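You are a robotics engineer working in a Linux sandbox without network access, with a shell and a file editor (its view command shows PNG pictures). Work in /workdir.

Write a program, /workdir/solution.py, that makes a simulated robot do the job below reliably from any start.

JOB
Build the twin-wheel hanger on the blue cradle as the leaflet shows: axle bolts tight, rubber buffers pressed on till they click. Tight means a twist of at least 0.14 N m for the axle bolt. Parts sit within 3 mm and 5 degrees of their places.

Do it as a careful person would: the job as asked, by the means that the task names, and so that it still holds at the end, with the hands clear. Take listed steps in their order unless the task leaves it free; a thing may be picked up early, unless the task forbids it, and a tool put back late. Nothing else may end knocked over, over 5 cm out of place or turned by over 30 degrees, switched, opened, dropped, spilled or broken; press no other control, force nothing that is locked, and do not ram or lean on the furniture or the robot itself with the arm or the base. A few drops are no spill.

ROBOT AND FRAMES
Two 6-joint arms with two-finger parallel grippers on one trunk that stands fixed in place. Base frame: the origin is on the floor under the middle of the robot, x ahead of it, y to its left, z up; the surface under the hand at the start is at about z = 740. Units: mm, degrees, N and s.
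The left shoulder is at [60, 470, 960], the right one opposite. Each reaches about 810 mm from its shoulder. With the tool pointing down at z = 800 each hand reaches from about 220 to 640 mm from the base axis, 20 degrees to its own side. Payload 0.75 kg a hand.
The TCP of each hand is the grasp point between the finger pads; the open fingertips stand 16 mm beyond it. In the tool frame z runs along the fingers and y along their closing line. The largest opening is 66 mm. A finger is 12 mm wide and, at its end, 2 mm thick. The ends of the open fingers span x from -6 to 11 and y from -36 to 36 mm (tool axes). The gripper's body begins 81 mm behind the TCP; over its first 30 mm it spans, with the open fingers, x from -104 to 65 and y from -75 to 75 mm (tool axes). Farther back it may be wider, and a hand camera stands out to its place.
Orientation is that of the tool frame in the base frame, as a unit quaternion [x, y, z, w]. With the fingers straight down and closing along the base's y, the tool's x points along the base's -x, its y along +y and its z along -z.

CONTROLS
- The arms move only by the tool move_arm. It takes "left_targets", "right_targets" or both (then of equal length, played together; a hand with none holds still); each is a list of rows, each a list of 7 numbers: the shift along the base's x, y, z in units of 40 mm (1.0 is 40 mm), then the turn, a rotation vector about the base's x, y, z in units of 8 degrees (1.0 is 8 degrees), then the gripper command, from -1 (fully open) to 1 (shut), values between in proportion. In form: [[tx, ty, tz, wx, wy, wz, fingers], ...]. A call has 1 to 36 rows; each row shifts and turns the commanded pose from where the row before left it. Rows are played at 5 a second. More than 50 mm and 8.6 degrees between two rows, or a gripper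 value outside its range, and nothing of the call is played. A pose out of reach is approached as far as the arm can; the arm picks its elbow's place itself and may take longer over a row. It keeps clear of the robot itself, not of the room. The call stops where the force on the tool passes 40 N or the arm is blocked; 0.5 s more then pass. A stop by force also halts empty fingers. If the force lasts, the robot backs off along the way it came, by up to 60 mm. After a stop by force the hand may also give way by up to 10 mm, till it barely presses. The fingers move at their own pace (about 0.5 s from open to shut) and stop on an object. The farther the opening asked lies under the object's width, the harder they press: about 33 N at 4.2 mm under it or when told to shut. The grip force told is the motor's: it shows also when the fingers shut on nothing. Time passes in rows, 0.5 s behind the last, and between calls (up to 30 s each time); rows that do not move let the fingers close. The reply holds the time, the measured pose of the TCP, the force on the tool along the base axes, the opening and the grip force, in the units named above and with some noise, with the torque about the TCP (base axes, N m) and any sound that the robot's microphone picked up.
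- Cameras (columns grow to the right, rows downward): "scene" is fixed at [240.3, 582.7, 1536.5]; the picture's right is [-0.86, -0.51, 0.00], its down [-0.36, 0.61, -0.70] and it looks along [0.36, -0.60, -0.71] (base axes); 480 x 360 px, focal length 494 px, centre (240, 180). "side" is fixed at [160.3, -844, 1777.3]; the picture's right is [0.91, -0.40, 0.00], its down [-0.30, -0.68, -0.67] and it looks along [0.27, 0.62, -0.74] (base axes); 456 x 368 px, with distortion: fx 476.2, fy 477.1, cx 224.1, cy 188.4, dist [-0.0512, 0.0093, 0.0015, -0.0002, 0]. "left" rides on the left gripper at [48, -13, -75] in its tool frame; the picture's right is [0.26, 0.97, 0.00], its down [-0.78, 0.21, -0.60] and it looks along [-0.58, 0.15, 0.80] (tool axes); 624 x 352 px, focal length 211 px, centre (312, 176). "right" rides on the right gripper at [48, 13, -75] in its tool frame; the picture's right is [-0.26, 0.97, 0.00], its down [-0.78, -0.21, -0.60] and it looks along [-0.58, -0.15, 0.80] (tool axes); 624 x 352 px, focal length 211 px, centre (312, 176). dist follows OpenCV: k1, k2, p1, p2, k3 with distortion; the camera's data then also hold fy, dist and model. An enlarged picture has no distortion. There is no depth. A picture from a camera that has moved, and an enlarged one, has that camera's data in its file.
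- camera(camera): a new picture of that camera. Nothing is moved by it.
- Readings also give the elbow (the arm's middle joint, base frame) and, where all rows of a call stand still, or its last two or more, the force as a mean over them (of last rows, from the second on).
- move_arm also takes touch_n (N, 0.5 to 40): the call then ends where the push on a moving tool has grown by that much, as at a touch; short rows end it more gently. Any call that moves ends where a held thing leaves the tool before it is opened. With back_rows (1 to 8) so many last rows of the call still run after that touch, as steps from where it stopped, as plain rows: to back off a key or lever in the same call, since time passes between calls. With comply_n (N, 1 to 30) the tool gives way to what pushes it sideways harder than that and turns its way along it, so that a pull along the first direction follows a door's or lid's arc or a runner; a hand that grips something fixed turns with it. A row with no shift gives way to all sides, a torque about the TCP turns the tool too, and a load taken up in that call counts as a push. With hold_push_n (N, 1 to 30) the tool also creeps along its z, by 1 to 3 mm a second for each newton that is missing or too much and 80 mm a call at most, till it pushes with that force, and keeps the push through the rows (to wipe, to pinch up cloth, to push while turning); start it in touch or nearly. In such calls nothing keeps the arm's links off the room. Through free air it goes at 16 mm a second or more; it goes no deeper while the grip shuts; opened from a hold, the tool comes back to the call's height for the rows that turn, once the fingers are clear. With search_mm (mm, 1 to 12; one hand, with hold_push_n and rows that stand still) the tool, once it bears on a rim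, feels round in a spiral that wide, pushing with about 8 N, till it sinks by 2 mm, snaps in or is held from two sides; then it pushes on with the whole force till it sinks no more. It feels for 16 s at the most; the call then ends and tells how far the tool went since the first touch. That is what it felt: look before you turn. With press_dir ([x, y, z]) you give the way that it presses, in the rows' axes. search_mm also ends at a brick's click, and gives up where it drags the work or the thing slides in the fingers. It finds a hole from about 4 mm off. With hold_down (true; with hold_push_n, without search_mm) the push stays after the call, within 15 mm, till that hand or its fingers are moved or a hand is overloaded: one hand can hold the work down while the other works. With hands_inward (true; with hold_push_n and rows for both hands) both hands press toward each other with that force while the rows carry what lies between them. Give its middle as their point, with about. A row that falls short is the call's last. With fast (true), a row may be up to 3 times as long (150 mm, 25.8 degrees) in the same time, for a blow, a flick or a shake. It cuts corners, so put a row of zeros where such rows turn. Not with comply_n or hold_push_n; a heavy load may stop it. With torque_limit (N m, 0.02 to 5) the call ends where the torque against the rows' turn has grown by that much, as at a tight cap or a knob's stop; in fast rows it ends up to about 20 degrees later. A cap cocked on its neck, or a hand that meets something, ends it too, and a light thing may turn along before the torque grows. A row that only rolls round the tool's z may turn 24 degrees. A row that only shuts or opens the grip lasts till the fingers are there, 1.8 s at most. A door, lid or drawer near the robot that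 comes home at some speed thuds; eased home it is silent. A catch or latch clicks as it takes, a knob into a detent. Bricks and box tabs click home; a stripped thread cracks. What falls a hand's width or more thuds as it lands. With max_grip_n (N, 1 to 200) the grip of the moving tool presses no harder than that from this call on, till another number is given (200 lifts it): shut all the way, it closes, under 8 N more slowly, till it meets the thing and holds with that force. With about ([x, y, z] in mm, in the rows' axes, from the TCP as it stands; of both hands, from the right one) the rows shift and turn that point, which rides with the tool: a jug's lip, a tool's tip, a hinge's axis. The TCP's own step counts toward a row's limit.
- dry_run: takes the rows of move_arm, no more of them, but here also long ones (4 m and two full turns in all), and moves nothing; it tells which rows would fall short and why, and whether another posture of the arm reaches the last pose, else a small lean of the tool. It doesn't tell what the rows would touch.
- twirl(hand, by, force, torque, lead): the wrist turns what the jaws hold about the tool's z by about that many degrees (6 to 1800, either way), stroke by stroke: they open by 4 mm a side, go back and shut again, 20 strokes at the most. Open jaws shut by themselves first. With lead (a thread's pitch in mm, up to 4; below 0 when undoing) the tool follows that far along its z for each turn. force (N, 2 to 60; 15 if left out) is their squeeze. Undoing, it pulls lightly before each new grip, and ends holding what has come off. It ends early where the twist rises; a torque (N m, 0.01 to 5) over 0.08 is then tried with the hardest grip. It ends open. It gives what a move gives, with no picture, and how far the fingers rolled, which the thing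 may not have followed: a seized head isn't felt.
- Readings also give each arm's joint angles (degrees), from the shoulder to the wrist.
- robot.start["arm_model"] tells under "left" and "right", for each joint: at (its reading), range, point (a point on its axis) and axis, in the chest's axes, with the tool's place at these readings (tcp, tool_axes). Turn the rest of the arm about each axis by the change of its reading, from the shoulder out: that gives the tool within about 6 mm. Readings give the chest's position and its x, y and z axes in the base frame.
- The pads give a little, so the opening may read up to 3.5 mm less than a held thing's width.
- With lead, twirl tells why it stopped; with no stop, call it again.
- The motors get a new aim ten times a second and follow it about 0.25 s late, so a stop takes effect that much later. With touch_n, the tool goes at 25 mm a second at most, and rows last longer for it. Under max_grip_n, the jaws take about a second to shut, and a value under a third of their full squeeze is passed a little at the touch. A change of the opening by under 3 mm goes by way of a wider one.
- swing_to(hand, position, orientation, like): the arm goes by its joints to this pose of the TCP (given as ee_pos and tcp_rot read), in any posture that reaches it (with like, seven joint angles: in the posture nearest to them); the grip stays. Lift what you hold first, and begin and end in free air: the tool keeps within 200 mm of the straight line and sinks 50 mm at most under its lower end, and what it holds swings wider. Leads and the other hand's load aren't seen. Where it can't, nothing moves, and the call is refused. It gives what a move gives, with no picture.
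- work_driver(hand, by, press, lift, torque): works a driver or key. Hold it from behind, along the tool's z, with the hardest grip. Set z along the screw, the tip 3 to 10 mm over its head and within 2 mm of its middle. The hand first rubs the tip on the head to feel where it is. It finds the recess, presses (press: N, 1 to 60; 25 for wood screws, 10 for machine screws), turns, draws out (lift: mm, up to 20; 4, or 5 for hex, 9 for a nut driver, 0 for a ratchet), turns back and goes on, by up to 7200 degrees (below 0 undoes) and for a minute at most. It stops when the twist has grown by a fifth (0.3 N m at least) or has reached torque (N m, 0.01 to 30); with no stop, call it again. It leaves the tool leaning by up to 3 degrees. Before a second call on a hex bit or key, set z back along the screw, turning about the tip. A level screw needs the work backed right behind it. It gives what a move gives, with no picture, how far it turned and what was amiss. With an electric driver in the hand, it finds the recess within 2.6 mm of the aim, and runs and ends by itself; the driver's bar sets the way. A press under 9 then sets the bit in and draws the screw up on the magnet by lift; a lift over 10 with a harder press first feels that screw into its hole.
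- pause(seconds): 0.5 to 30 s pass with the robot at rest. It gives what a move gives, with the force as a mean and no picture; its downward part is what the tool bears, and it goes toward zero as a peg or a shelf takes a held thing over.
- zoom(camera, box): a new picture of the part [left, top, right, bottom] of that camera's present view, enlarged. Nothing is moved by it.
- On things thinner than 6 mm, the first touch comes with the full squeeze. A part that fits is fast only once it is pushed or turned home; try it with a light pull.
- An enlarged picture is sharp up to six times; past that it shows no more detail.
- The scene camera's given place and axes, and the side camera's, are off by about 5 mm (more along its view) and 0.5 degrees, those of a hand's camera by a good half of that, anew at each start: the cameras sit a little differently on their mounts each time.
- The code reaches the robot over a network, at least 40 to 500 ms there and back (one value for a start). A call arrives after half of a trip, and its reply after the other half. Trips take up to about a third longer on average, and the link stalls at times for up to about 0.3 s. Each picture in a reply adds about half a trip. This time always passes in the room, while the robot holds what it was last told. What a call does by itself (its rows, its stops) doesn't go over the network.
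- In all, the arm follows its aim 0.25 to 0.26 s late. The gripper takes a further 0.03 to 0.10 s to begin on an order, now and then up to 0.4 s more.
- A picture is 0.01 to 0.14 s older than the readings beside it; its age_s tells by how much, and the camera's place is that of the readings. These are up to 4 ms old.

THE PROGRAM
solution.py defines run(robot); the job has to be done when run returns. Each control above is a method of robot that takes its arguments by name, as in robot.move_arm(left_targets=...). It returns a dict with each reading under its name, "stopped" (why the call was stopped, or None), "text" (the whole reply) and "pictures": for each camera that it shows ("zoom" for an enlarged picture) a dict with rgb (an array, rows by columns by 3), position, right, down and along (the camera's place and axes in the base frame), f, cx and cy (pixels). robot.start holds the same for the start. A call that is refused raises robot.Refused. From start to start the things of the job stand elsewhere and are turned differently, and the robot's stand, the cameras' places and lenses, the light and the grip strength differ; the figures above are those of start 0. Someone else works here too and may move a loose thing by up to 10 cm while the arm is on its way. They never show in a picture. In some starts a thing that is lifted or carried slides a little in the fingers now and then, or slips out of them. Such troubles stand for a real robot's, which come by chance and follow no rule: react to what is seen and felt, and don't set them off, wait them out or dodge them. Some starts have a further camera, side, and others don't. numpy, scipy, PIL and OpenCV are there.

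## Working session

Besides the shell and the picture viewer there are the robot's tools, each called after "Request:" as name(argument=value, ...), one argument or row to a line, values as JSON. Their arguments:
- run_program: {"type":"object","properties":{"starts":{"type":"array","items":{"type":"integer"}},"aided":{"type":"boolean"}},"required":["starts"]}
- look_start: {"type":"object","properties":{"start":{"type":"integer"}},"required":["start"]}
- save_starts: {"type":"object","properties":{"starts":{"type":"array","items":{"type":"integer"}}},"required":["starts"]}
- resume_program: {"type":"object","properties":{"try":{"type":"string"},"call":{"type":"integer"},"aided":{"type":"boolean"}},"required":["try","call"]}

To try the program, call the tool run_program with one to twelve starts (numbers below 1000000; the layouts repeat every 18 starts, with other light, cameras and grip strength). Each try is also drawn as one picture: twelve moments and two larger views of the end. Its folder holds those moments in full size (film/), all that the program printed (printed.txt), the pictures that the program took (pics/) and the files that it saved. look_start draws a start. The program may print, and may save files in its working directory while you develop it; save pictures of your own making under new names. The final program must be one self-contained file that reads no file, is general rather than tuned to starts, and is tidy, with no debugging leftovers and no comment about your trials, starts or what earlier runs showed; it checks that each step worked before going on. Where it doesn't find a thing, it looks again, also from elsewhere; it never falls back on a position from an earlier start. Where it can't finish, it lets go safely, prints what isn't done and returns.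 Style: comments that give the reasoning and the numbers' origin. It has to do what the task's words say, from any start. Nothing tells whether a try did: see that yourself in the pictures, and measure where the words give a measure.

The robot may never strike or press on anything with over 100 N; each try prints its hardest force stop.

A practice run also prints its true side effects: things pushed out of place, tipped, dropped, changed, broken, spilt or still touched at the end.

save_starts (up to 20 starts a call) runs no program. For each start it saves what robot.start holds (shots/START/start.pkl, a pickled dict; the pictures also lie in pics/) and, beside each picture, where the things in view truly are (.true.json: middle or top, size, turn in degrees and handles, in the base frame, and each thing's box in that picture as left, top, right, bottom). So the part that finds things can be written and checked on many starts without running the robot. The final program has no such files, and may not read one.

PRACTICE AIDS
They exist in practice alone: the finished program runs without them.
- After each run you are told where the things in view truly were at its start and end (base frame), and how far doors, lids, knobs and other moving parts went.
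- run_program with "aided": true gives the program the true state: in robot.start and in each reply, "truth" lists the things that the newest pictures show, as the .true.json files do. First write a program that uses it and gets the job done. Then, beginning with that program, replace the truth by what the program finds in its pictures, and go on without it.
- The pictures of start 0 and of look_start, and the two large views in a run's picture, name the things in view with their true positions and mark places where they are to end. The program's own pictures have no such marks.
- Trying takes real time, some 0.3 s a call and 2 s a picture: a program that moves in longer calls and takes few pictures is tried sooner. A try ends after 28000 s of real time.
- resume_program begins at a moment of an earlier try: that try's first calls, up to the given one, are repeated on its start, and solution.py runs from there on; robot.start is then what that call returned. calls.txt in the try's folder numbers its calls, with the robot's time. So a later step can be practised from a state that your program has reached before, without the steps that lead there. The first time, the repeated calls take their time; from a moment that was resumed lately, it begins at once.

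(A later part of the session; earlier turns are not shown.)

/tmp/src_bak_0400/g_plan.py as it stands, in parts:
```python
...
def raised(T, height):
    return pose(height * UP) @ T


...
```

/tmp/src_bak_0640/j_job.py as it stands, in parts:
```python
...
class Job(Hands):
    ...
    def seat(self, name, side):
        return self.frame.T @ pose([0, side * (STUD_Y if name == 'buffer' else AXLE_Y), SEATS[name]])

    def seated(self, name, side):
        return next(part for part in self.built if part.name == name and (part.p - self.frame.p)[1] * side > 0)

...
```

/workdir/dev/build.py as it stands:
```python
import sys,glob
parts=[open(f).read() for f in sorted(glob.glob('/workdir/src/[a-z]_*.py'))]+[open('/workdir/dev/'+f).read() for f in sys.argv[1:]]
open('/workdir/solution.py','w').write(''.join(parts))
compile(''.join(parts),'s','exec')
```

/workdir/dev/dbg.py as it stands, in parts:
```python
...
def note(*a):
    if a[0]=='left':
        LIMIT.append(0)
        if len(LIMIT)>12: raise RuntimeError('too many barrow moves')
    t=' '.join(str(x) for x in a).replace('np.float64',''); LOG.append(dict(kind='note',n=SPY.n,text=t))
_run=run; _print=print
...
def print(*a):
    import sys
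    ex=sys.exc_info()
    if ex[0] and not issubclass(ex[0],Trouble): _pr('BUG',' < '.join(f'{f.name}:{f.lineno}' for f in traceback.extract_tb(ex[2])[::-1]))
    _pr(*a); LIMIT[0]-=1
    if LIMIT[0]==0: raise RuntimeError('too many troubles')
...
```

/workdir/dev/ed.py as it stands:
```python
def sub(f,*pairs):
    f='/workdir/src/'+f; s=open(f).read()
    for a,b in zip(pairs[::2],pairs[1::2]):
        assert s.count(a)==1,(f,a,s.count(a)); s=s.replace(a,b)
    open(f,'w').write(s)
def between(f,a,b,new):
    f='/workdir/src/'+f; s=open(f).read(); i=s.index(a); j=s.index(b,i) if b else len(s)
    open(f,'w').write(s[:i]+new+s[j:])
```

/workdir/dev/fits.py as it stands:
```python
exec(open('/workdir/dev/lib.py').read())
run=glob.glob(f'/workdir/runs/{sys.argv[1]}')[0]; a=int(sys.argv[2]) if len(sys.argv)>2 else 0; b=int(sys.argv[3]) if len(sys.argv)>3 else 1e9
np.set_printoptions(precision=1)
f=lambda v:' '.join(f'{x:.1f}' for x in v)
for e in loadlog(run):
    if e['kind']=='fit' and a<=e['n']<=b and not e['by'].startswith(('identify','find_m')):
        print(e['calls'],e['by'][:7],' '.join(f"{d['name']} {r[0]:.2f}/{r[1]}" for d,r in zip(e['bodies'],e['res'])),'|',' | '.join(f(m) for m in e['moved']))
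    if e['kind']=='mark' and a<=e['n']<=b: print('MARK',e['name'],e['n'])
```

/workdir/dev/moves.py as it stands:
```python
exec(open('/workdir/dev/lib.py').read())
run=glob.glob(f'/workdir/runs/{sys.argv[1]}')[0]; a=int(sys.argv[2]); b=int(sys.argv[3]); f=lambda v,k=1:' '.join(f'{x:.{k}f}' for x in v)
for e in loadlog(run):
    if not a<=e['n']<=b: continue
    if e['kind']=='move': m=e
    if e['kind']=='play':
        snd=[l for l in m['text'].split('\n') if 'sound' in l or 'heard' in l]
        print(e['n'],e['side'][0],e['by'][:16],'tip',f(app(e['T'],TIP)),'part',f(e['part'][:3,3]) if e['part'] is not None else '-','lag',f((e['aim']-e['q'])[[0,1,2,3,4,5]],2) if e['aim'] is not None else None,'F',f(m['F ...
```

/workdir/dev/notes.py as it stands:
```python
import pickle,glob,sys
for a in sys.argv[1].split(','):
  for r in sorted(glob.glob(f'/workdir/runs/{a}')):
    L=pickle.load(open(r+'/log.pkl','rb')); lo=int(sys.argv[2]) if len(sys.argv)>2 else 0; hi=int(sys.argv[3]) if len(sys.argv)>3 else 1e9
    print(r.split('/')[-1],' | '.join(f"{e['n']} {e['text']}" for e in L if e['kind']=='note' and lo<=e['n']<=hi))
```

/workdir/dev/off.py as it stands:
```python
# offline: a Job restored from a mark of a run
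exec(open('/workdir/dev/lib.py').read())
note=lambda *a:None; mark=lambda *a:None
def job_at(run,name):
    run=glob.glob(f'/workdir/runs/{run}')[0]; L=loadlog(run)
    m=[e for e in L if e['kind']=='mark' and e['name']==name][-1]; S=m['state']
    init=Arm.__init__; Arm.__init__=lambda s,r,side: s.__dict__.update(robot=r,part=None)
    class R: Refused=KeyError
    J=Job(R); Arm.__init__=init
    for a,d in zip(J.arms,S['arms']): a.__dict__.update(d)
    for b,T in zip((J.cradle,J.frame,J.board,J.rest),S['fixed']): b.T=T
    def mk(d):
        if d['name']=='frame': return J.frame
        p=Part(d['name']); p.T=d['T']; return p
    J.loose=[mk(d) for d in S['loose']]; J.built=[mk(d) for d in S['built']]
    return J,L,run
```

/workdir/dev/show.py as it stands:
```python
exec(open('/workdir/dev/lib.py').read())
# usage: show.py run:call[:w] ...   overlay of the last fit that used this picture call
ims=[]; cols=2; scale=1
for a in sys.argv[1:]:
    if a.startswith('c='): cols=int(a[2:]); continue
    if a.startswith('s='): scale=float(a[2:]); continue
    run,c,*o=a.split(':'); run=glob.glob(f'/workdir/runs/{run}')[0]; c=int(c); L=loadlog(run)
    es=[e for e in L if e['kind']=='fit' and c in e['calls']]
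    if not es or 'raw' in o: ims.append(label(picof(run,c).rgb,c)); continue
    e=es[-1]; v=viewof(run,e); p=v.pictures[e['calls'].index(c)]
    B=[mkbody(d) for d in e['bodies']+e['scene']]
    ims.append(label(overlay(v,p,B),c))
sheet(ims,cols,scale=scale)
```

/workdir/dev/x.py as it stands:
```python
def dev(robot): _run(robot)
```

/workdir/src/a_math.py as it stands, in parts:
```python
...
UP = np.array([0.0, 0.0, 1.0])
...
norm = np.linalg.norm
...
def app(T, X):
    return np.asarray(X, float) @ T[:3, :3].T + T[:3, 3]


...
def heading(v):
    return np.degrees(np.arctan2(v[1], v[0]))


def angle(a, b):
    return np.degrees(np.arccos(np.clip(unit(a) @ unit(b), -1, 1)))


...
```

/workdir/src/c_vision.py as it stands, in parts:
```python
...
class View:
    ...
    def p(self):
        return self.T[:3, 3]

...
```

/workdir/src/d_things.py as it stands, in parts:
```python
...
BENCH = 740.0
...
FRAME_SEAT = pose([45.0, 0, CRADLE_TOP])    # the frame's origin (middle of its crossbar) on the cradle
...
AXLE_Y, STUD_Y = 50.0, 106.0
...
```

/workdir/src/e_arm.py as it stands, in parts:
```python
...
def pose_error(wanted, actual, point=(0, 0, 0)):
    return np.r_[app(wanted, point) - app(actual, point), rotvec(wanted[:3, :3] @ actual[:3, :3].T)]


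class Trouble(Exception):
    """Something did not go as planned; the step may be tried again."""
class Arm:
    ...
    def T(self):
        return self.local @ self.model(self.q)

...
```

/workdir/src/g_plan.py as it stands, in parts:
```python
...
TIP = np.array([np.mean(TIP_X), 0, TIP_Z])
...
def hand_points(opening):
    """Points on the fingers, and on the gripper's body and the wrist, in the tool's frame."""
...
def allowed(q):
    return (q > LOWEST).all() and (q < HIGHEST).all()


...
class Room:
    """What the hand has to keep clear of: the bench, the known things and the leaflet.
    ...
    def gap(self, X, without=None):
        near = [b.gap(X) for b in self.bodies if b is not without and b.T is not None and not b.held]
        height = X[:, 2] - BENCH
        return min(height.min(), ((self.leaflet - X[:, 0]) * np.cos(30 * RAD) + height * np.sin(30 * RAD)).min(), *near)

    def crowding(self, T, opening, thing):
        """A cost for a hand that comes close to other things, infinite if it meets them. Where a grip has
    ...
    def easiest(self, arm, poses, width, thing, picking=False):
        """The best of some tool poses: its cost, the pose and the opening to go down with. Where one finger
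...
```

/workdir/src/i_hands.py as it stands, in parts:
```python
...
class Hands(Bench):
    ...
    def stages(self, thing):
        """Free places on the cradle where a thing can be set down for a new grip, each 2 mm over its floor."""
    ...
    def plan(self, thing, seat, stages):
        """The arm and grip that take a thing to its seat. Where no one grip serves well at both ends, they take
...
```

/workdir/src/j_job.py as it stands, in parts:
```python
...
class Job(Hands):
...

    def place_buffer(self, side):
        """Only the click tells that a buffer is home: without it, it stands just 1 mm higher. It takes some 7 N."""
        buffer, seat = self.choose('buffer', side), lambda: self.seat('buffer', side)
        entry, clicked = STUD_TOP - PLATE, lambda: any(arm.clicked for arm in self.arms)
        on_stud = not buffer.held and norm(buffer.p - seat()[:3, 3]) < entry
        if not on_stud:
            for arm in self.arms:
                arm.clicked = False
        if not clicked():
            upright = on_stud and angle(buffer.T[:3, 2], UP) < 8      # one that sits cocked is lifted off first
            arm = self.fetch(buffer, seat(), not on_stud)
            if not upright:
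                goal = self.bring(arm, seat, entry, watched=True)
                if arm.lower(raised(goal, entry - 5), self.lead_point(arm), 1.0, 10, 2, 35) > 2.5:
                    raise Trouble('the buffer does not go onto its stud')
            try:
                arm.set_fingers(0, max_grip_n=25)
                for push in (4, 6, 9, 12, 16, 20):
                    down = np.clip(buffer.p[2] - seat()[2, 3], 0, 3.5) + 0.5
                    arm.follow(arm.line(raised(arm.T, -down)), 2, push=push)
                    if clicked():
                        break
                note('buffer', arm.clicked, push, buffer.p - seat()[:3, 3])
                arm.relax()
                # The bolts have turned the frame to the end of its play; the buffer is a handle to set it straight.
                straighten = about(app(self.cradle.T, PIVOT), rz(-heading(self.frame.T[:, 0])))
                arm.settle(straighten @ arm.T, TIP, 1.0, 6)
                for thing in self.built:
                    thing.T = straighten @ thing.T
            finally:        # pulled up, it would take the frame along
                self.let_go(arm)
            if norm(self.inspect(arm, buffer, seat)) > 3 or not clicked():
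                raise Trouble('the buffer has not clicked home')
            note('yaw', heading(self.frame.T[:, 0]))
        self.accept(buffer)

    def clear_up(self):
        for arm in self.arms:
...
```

```bash
cd /workdir && python3 - <<'EOF'
exec(open('/workdir/dev/ed.py').read())
sub('j_job.py','''    def place_buffer(self, side):
''','''    def askew(self):
        """Tells if the frame's play on its pins takes one of its ends near the 3 mm that are allowed."""
        ends = [[0, STUD_Y, 0], [0, -STUD_Y, 0]]
        return norm(app(self.frame.T, ends) - app(self.cradle.T @ FRAME_SEAT, ends), axis=1).max() > 2.2

    def place_buffer(self, side):
''','''        on_stud = not buffer.held and norm(buffer.p - seat()[:3, 3]) < entry
''','''        on_stud, last = not buffer.held and norm(buffer.p - seat()[:3, 3]) < entry, self.seated('buffer', -side)
''','''        if not clicked():
            upright''','''        if not clicked() or (last and self.askew()):
            upright''','''TIP, 1.0, 6)
                for thing in self.built''','''TIP, 0.8, 6)
                for thing in self.built''','''            note('yaw', heading(self.frame.T[:, 0]))
''','''            note('yaw', heading(self.frame.T[:, 0]))
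            if last and self.askew():
                raise Trouble('the frame stands askew on its pins')
''')
EOF
python3 dev/notes.py '036*265' 540 900 | tr '|' '\n' | cut -c1-130
```

```text
036_start265 542 !! put in the left bolt: the fingers do not get down round the bolt 
 547 bolt l (90, 'pinch') 18.2 stage 
 561 wider 
 569 !! put in the left bolt: the fingers do not get down round the bolt 
 574 bolt l (90, 'pinch') 19.4 stage 
 588 short -0.3 
 602 bolt l (-55, 'top') 5.7  
 611 short -1.2 
 647 peck bolt -0.1 [ 0.2 -0.5] 0.0 
 657 bolt in [-0.4 -0.4  0.9] 
 661 stands 0.72 [ 0.7 -0.   2.9] 
 661 turn l 25 -10 7.1 
 665 stands 0.67 [-0.2 -0.   3.9] 
 741 tight 18 19.4 0.04 [0.1, 0.08, 0.21, 0.28, 0.19] 24.5 
 745 stands 0.66 [-0.3  0.4  0.7] 
 745 bolt r (80, 'shank') 11.2 stage 
 753 short 0.3 
 754 !! put in the right bolt: the grip on the bolt failed 
 759 bolt r (-75, 'shank') 11.7 stage 
 770 short -0.0 
 785 bolt r (-55, 'top') 5.6  
 794 short 0.1 
 825 peck bolt 0.1 [0.5 0.2] 0.0 
 836 bolt in [-0.1 -0.2  1.3] 
 840 stands 0.68 [ 0.2 -0.2  3.5] 
 840 turn r 25 70 7.0 
 844 stands 0.61 [0.1 0.1 3.6]
```

```bash
cd /workdir && python3 dev/notes.py '036*265' 480 545 | tr '|' '\n' | cut -c1-130; awk '$1>=500 && $1<=580 && $4!="move_arm"' runs/036_start265/calls.txt | tr '\n' ';'; python3 dev/fits.py 036_start265 500 575 | cut -c1-200 | tail -20
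```

```text
036_start265 490 washer off [0.  0.4 0.5] 
 490 bolt l (90, 'pinch') 16.0 stage 
 505 wider 
 513 !! put in the left bolt: the fingers do not get down round the bolt 
 518 bolt l (-90, 'pinch') 17.5 stage 
 531 wider 
 542 !! put in the left bolt: the fingers do not get down round the bolt
514 696.9 s swing_to;517 701.3 s swing_to;521 716.4 s camera;522 716.9 s zoom;543 741.4 s swing_to;546 745.3 s swing_to;550 760.8 s camera;551 761.2 s zoom;570 784.5 s swing_to;573 788.4 s swing_to;578 811.7 s camera;579 812.2 s zoom;[521, 522] sight cradle 0.99/104 frame 0.75/199 | 0.1 -0.5 0.0 0.2 0.2 0.1 | -0.1 -0.1 -0.0 -0.0 0.0 -0.2
[521, 522] locate bolt 0.68/129 | -0.0 0.7 0.2 0.2 0.1 -0.6 | 0.0 0.0 -0.1 -0.0 0.0 -0.0
[550, 551] sight cradle 0.91/179 frame 0.86/253 | 0.9 -0.7 0.2 0.2 0.2 -0.0 | -0.4 -0.0 0.0 -0.0 -0.0 0.0
[550, 551] locate bolt 0.65/231 | -0.0 -0.7 0.3 -0.2 0.0 0.6 | 0.1 0.0 -0.2 0.0 0.0 0.0
```

```bash
cd /workdir && python3 dev/show.py '036_start265:521:raw' '036_start265:522' '036_start265:578:raw' '036_start265:579' c=2; python3 dev/moves.py 036_start265 523 542 | cut -c1-170
```

```text
523 l follow<descend tip 604.7 48.5 767.0 part - lag 0.28 -0.44 -0.85 0.07 -0.18 0.07 F -3 2 2 Mz -0.01 w 24.8 
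524 l nudge<settle tip 605.7 48.8 766.3 part - lag 0.25 -0.18 -0.43 -0.04 -0.11 0.18 F -1 3 5 Mz -0.05 w 24.8 
525 l nudge<settle tip 606.3 48.8 765.3 part - lag 0.12 0.14 -0.33 -0.05 0.41 0.45 F -0 0 6 Mz 0.06 w 24.8 
526 l nudge<settle tip 606.2 48.9 765.0 part - lag 0.08 0.43 -0.12 -0.14 0.61 0.49 F -0 1 9 Mz 0.05 w 24.8 
527 l nudge<lower tip 606.5 48.6 765.3 part - lag 0.01 0.51 0.22 0.20 0.83 0.65 F 2 -1 9 Mz 0.17 w 25.2 
528 l nudge<lower tip 606.7 49.0 764.7 part - lag 0.03 0.40 0.88 -0.16 0.30 0.22 F -0 1 11 Mz 0.03 w 25.2 
529 l nudge<lower tip 606.4 49.5 764.3 part - lag -0.11 0.61 0.82 0.03 0.84 0.31 F 5 -2 8 Mz 0.12 w 25.2 
530 l nudge<lower tip 606.7 49.4 764.7 part - lag -0.92 0.78 0.94 0.68 1.10 0.32 F 7 -5 9 Mz 0.39 w 25.6 
531 l follow<rise tip 607.1 49.1 795.5 part - lag -0.26 -2.91 -0.17 -0.14 -0.46 0.18 F 0 0 -2 Mz -0.01 w 24.8 
532 l follow<descend tip 605.1 49.7 768.0 part - lag -0.35 -0.31 -0.74 -0.11 -0.16 0.20 F -1 2 2 Mz 0.02 w 33.8 
533 l nudge<settle tip 606.0 48.8 767.6 part - lag -0.43 0.13 -0.58 -0.23 0.29 0.17 F -2 5 6 Mz -0.02 w 33.8 
534 l nudge<settle tip 606.3 48.6 767.3 part - lag -0.50 0.57 -0.40 -0.55 0.56 0.31 F 2 1 7 Mz 0.03 w 33.8 
535 l nudge<settle tip 606.5 48.5 766.8 part - lag -0.74 0.98 -0.12 0.41 0.87 -0.11 F 0 3 14 Mz 0.0 w 33.8 
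536 l nudge<lower tip 606.9 48.9 766.4 part - lag -0.81 1.04 0.01 -0.21 1.10 0.57 F 1 0 12 Mz 0.06 w 34.2 
537 l nudge<lower tip 606.8 49.0 766.2 part - lag -0.91 1.08 0.27 -0.48 0.87 0.83 F 0 1 14 Mz 0.03 w 33.8 
538 l nudge<lower tip 606.8 48.9 766.1 part - lag -1.10 1.24 0.22 -0.35 1.36 0.68 F 7 -3 13 Mz 0.11 w 33.8 
539 l nudge<lower tip 606.7 49.4 766.1 part - lag -1.22 1.18 0.41 -0.63 0.94 1.07 F 4 -1 12 Mz 0.14 w 34.2 
540 l nudge<lower tip 606.5 49.2 765.9 part - lag -1.43 1.21 0.41 -0.36 1.27 1.19 F 7 -0 12 Mz 0.27 w 33.8 
541 l nudge<lower tip 606.9 49.1 766.3 part - lag -1.53 1.22 0.43 -0.47 1.37 1.69 F 7 -2 13 Mz 0.37 w 34.2 
542 l nudge<lower tip 607.0 48.9 766.5 part - lag -1.49 1.16 0.57 -0.67 1.20 1.26 F 7 -2 11 Mz 0.31 w 33.8 
```

View /workdir/dev/m.png

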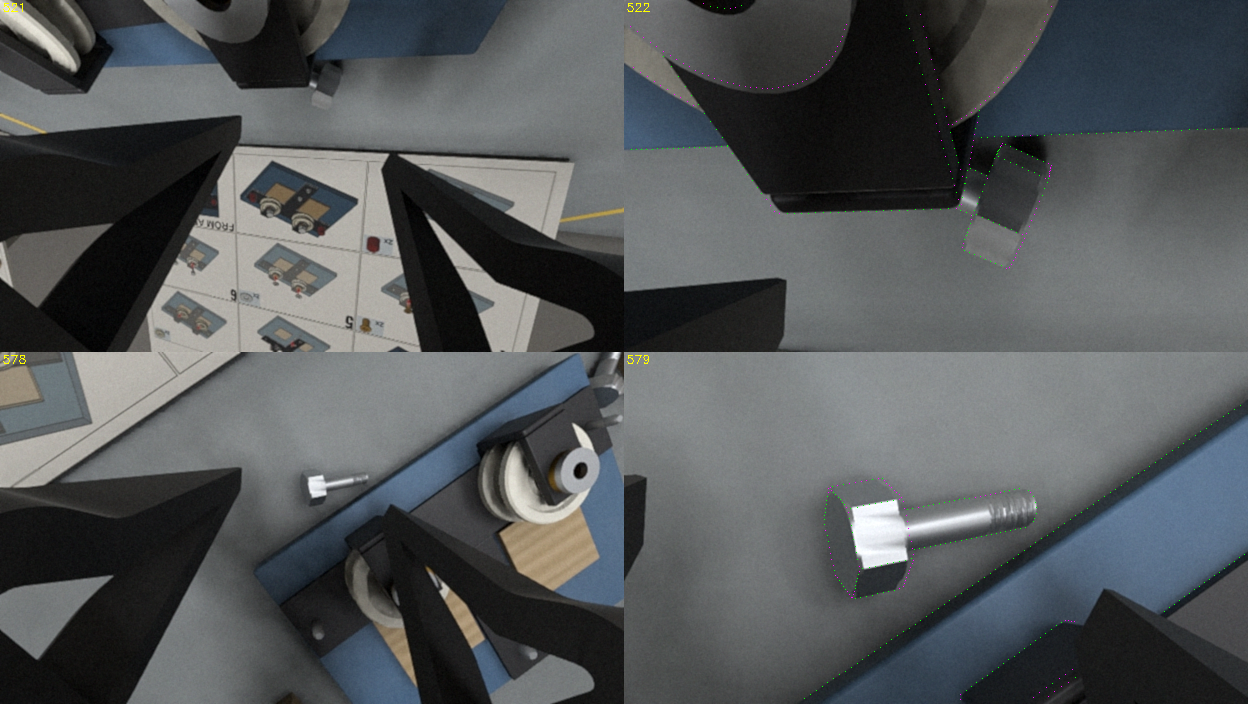

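```bash
cd /workdir && grep -n "FINGER_WEDGE\|TIP_X" src/d_things.py | head -4; cat > dev/t43.py <<'EOF'
exec(open('/workdir/dev/off.py').read())
J,L,r=job_at(sys.argv[1],sys.argv[2])
for n in map(int,sys.argv[3:]):
    e=[e for e in L if e['kind']=='play' and e['n']==n][-1]; T=e['T']; arm=J.arms[e['side']=='right']
    print(n,'lean',round(angle(T[:3,2],-UP)),'az',round(heading(T[:3,2])),'x-axis',T[:3,0].round(2),'cam',(T@arm.mount)[:3,3].round())
    F,B=hand_points(e['w'])
    for name,X in (('fingers',F),('body',B),('cam',arm.mount[None,:3,3])):
        W=app(T,X); print('  ',name,[(b.name,round(b.gap(W),1)) for b in J.known if b.gap(W)<25 and b.name!='bolt'])
EOF
python3 dev/t43.py '036*265' 'lay on the right washer' 513 530 542 569 587 | sed 's/np.float64//g'
```

```text
109:TIP_Z, TIP_X = 16.0, (-2.2, 7.7)
110:FINGER_WEDGE = [(TIP_Z, *TIP_X, 0.15, 1.8), (-58, -25.7, 23.3, 6.15, 31.8)]
117:    return [Body('finger', [hull(FINGER_WEDGE, s)], [hull(FINGER_ROOT, s)], tool @ pose([0, s * opening / 2, 0])) for s in (1, -1)]
513 lean 30 az -22 x-axis [ 0.8  -0.31  0.51] cam [608.  62. 861.]
   fingers [('cradle', (10.7)), ('frame', (3.1)), ('wheel', (9.0)), ('bush', (12.2)), ('washer', (9.8))]
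   body []
   cam []
530 lean 35 az -23 x-axis [-0.76  0.31 -0.57] cam [525.  70. 810.]
   fingers [('cradle', (10.2)), ('frame', (1.1)), ('wheel', (7.3)), ('bush', (10.3)), ('washer', (7.9))]
   body []
   cam [('bush', (23.7)), ('washer', (22.6))]
542 lean 36 az -22 x-axis [-0.76  0.3  -0.58] cam [524.  68. 810.]
   fingers [('cradle', (10.0)), ('frame', (2.2)), ('wheel', (8.4)), ('bush', (11.2)), ('washer', (8.8))]
   body []
   cam [('bush', (22.9)), ('washer', (21.5))]
569 lean 30 az -23 x-axis [ 0.81 -0.31  0.5 ] cam [608.  63. 861.]
   fingers [('cradle', (10.7)), ('frame', (3.7)), ('wheel', (8.8)), ('bush', (12.9)), ('washer', (10.8))]
   body []
   cam []
587 lean 30 az -48 x-axis [ 0.62 -0.61  0.5 ] cam [613.  67. 850.]
   fingers [('cradle', (4.8)), ('frame', (2.2)), ('wheel', (5.0)), ('bush', (14.9)), ('washer', (14.1))]
   body []
   cam []
```

```bash
cd /workdir && cat > dev/t44.py <<'EOF'
exec(open('/workdir/dev/off.py').read())
out=[]
for r in sorted(glob.glob('/workdir/runs/03[3-6]*')):
    try: J,L,_=job_at(r.split('/')[-1],'find the cradle')
    except Exception: continue
    P=[e for e in L if e['kind']=='play']
    for e in P:
        if e['by'].startswith('set_fingers<pick'):
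            y=-13 if e['side']=='left' else 13
            X=app(e['T'],[[64,y-21,-62],[64,y+21,-62]])
            out.append((round(X[:,2].min()-BENCH,1),r[-12:],e['n'],round(angle(e['T'][:3,2],-UP))))
print(sorted(out)[:12])
EOF
python3 dev/t44.py | sed 's/np.float64//g'
```

```text
[((29.3), '036_start258', 511, 36), ((33.5), '035_start246', 546, 40), ((35.9), '035_start242', 667, 40), ((38.2), '036_start264', 483, 40), ((40.3), '036_start268', 644, 31), ((41.6), '034_start217', 422, 30), ((41.6), '034_start227', 970, 30), ((42.4), '034_start233', 624, 30), ((42.7), '036_start257', 458, 35), ((43.4), '036_start253', 413, 30), ((43.7), '034_start221', 556, 35), ((47.4), '035_start248', 913, 25)]
```

```bash
cd /workdir && python3 - <<'EOF'
exec(open('/workdir/dev/ed.py').read())
between('g_plan.py','    def crowding(','    def easiest(','''    def crowding(self, T, opening, thing):
        """A cost for a hand that comes close to other things, infinite if it meets them. A finger may seem
        only to graze a thin plate that blocks its way down. Where a grip has failed, something unknown may be in the way."""
        points = [np.vstack(app(T, X) + self.sweep[:, None]) for X in hand_points(opening)]
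        fingers, body = (self.gap(X, thing) for X in points)
        if fingers < -2.1 or body < 5:
            return np.inf
        blocked = fingers < 3 and self.gap(np.vstack([points[0] + height * UP for height in (4, 7, 10)]), thing) < -0.5
        unknown = sum(2 * np.exp(-(norm(pose_error(T, other, TIP)) / 25) ** 2) for other in self.failed)
        return (max(2.5 - fingers, 0) / 2) ** 2 + (max(20 - body, 0) / 10) ** 2 + 12 * blocked + unknown

''')
EOF
cat dev/t32.py; cat > dev/t45.py <<'EOF'
exec(open('/workdir/dev/off.py').read())
import time
new=Room.crowding
def old(self,T,opening,thing):
    fingers, body = (self.gap(np.vstack(app(T, X) + self.sweep[:, None]), thing) for X in hand_points(opening))
    if fingers < -2.1 or body < 5: return np.inf
    return (max(2.5 - fingers, 0) / 2) ** 2 + (max(20 - body, 0) / 10) ** 2
for r in sorted(glob.glob('/workdir/runs/'+sys.argv[1])):
  for mk,name,side,up in (('put the frame on its pins','wheel',1,0),('slide in the left wheel','wheel',-1,0),('slide in the right wheel','bush',1,3.5),('put in the right bush','washer',1,0),('lay on the right washer','bolt',1,17.5),('tighten the left bolt','bolt',-1,17.5),('tighten the right bolt','buffer',1,0)):
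    try: J,L,_=job_at(r.split('/')[-1],mk)
    except Exception: continue
    parts=[p for p in J.loose if p.name==name]
    if not parts: continue
    seat=raised(J.seat(name,side),up); p=min(parts,key=lambda p:norm(p.p-seat[:3,3])); res=[]
    for f in (old,new):
        Room.crowding=f; c,a,k,s=J.plan(p,seat,J.stages(p)); res.append((round(float(c),1),a and a.side[0],k,s is not None))
    if res[0]!=res[1]: print(r[-12:],name,side,*res,flush=True)
EOF
timeout 550 python3 dev/t45.py '036*2[56][3578]' | sed 's/np.float64//g'
```

```text
# real bolt places: plan costs with the hanger built and with an empty cradle
exec(open('/workdir/dev/off.py').read())
cases=[]; seen=set()
for run in sorted(glob.glob('/workdir/runs/0[2-3]*'),reverse=True):
    st=run.split('start')[-1]
    if st in seen: continue
    try: L=loadlog(run)
    except Exception: continue
    ms=[e for e in L if e['kind']=='mark' and e['name']=='lay on the right washer']
    if not ms: continue
    seen.add(st); S=ms[0]['state']; B=[d['T'] for d in S['loose'] if d['name']=='bolt']
    for e in L:
        if e['kind']=='mark' and e['n']>ms[0]['n'] and len(B)<2:
            B+=[d['T'] for d in e['state']['loose'] if d['name']=='bolt' and all(norm(d['T'][:3,3]-b[:3,3])>20 for b in B) and d['T'][2,3]<752]
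        if e['kind']=='fit' and e['by']=='locate' and e['n']>ms[0]['n'] and len(B)<2:
            B+=[d['T'] for d in e['bodies'] if d['name']=='bolt' and all(norm(d['T'][:3,3]-b[:3,3])>20 for b in B) and d['T'][2,3]<752 and e['res'][0][0]>.55]
    cases+=[(run.split('/')[-1],T) for T in B[:2]]
print(len(seen),len(cases)); pickle.dump(cases,open('/workdir/dev/realbolts.pkl','wb'))
for run,T in cases:
    try: J,L,_=job_at(run,'lay on the right washer')
    except Exception as ex: continue
    if not hasattr(J.arms[0],'shift'): continue
    J.loose=[p for p in J.loose if p.name!='bolt']; b=Part('bolt'); b.T=T; J.loose.append(b)
    rel=b.middle-J.cradle.p
    here=J.room(b).reaches(J.arms,b,T); k=min(here,key=lambda k:here[k][0]+UNSURE.get(k[1][1],0),default=None)
    if k and here[k][0]<7: continue
    out=f'{run[-3:]} at {b.middle[:2].round()} rel {rel[:2].round()} yaw {heading(T[:3,2]):.0f} built: '+(f'{here[k][0]:.1f} {k[0].side[0]} {k[1]} op {here[k][2]-here[k][3]:.0f}' if k else 'none')
    t=time.time(); c=J.plan(b,raised(J.seat("bolt",1),17.5),J.stages(b)); out+=f" plan {c[0]:.0f} {c[2]} {time.time()-t:.0f}s"; print(out,flush=True); continue
    here=J.room(b).reaches(J.arms,b,T); k=min(here,key=lambda k:here[k][0]+UNSURE.get(k[1][1],0),default=None)
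    print(out,' | empty: '+(f'{here[k][0]:.1f} {k[0].side[0]} {k[1]} op {here[k][2]-here[k][3]:.0f}' if k else 'none'),flush=True)
036_start265 bolt 1 (16.0, 'l', (90, 'pinch'), True) (17.2, 'l', (90, 'pinch'), True)
```

```bash
cd /workdir && python3 dev/build.py && python3 dev/lint.py | head -20; python3 dev/build.py dbg.py x.py && timeout 100 python3 dev/t34.py 5 60 | tail -5
```

```text
unused step in outline 138
unused front in outline 138
unused step in outline 229
unused local in outline 229
unused freedoms in stacked 426
unused e in stacked 426
unused good in fit 454
unused owner in fit 454
unused x in make_board 550
unused z in make_board 550
unused across_flats in hexagon 559
unused z in hexagon 559
unused opening in make_fingers 609
unused tool in make_fingers 609
unused hull in make_fingers 609
unused side in hull 610
unused vote in best_places 997
unused z in best_places 997
unused dy in match_outline 1109
unused dx in match_outline 1109
30 ok []
```

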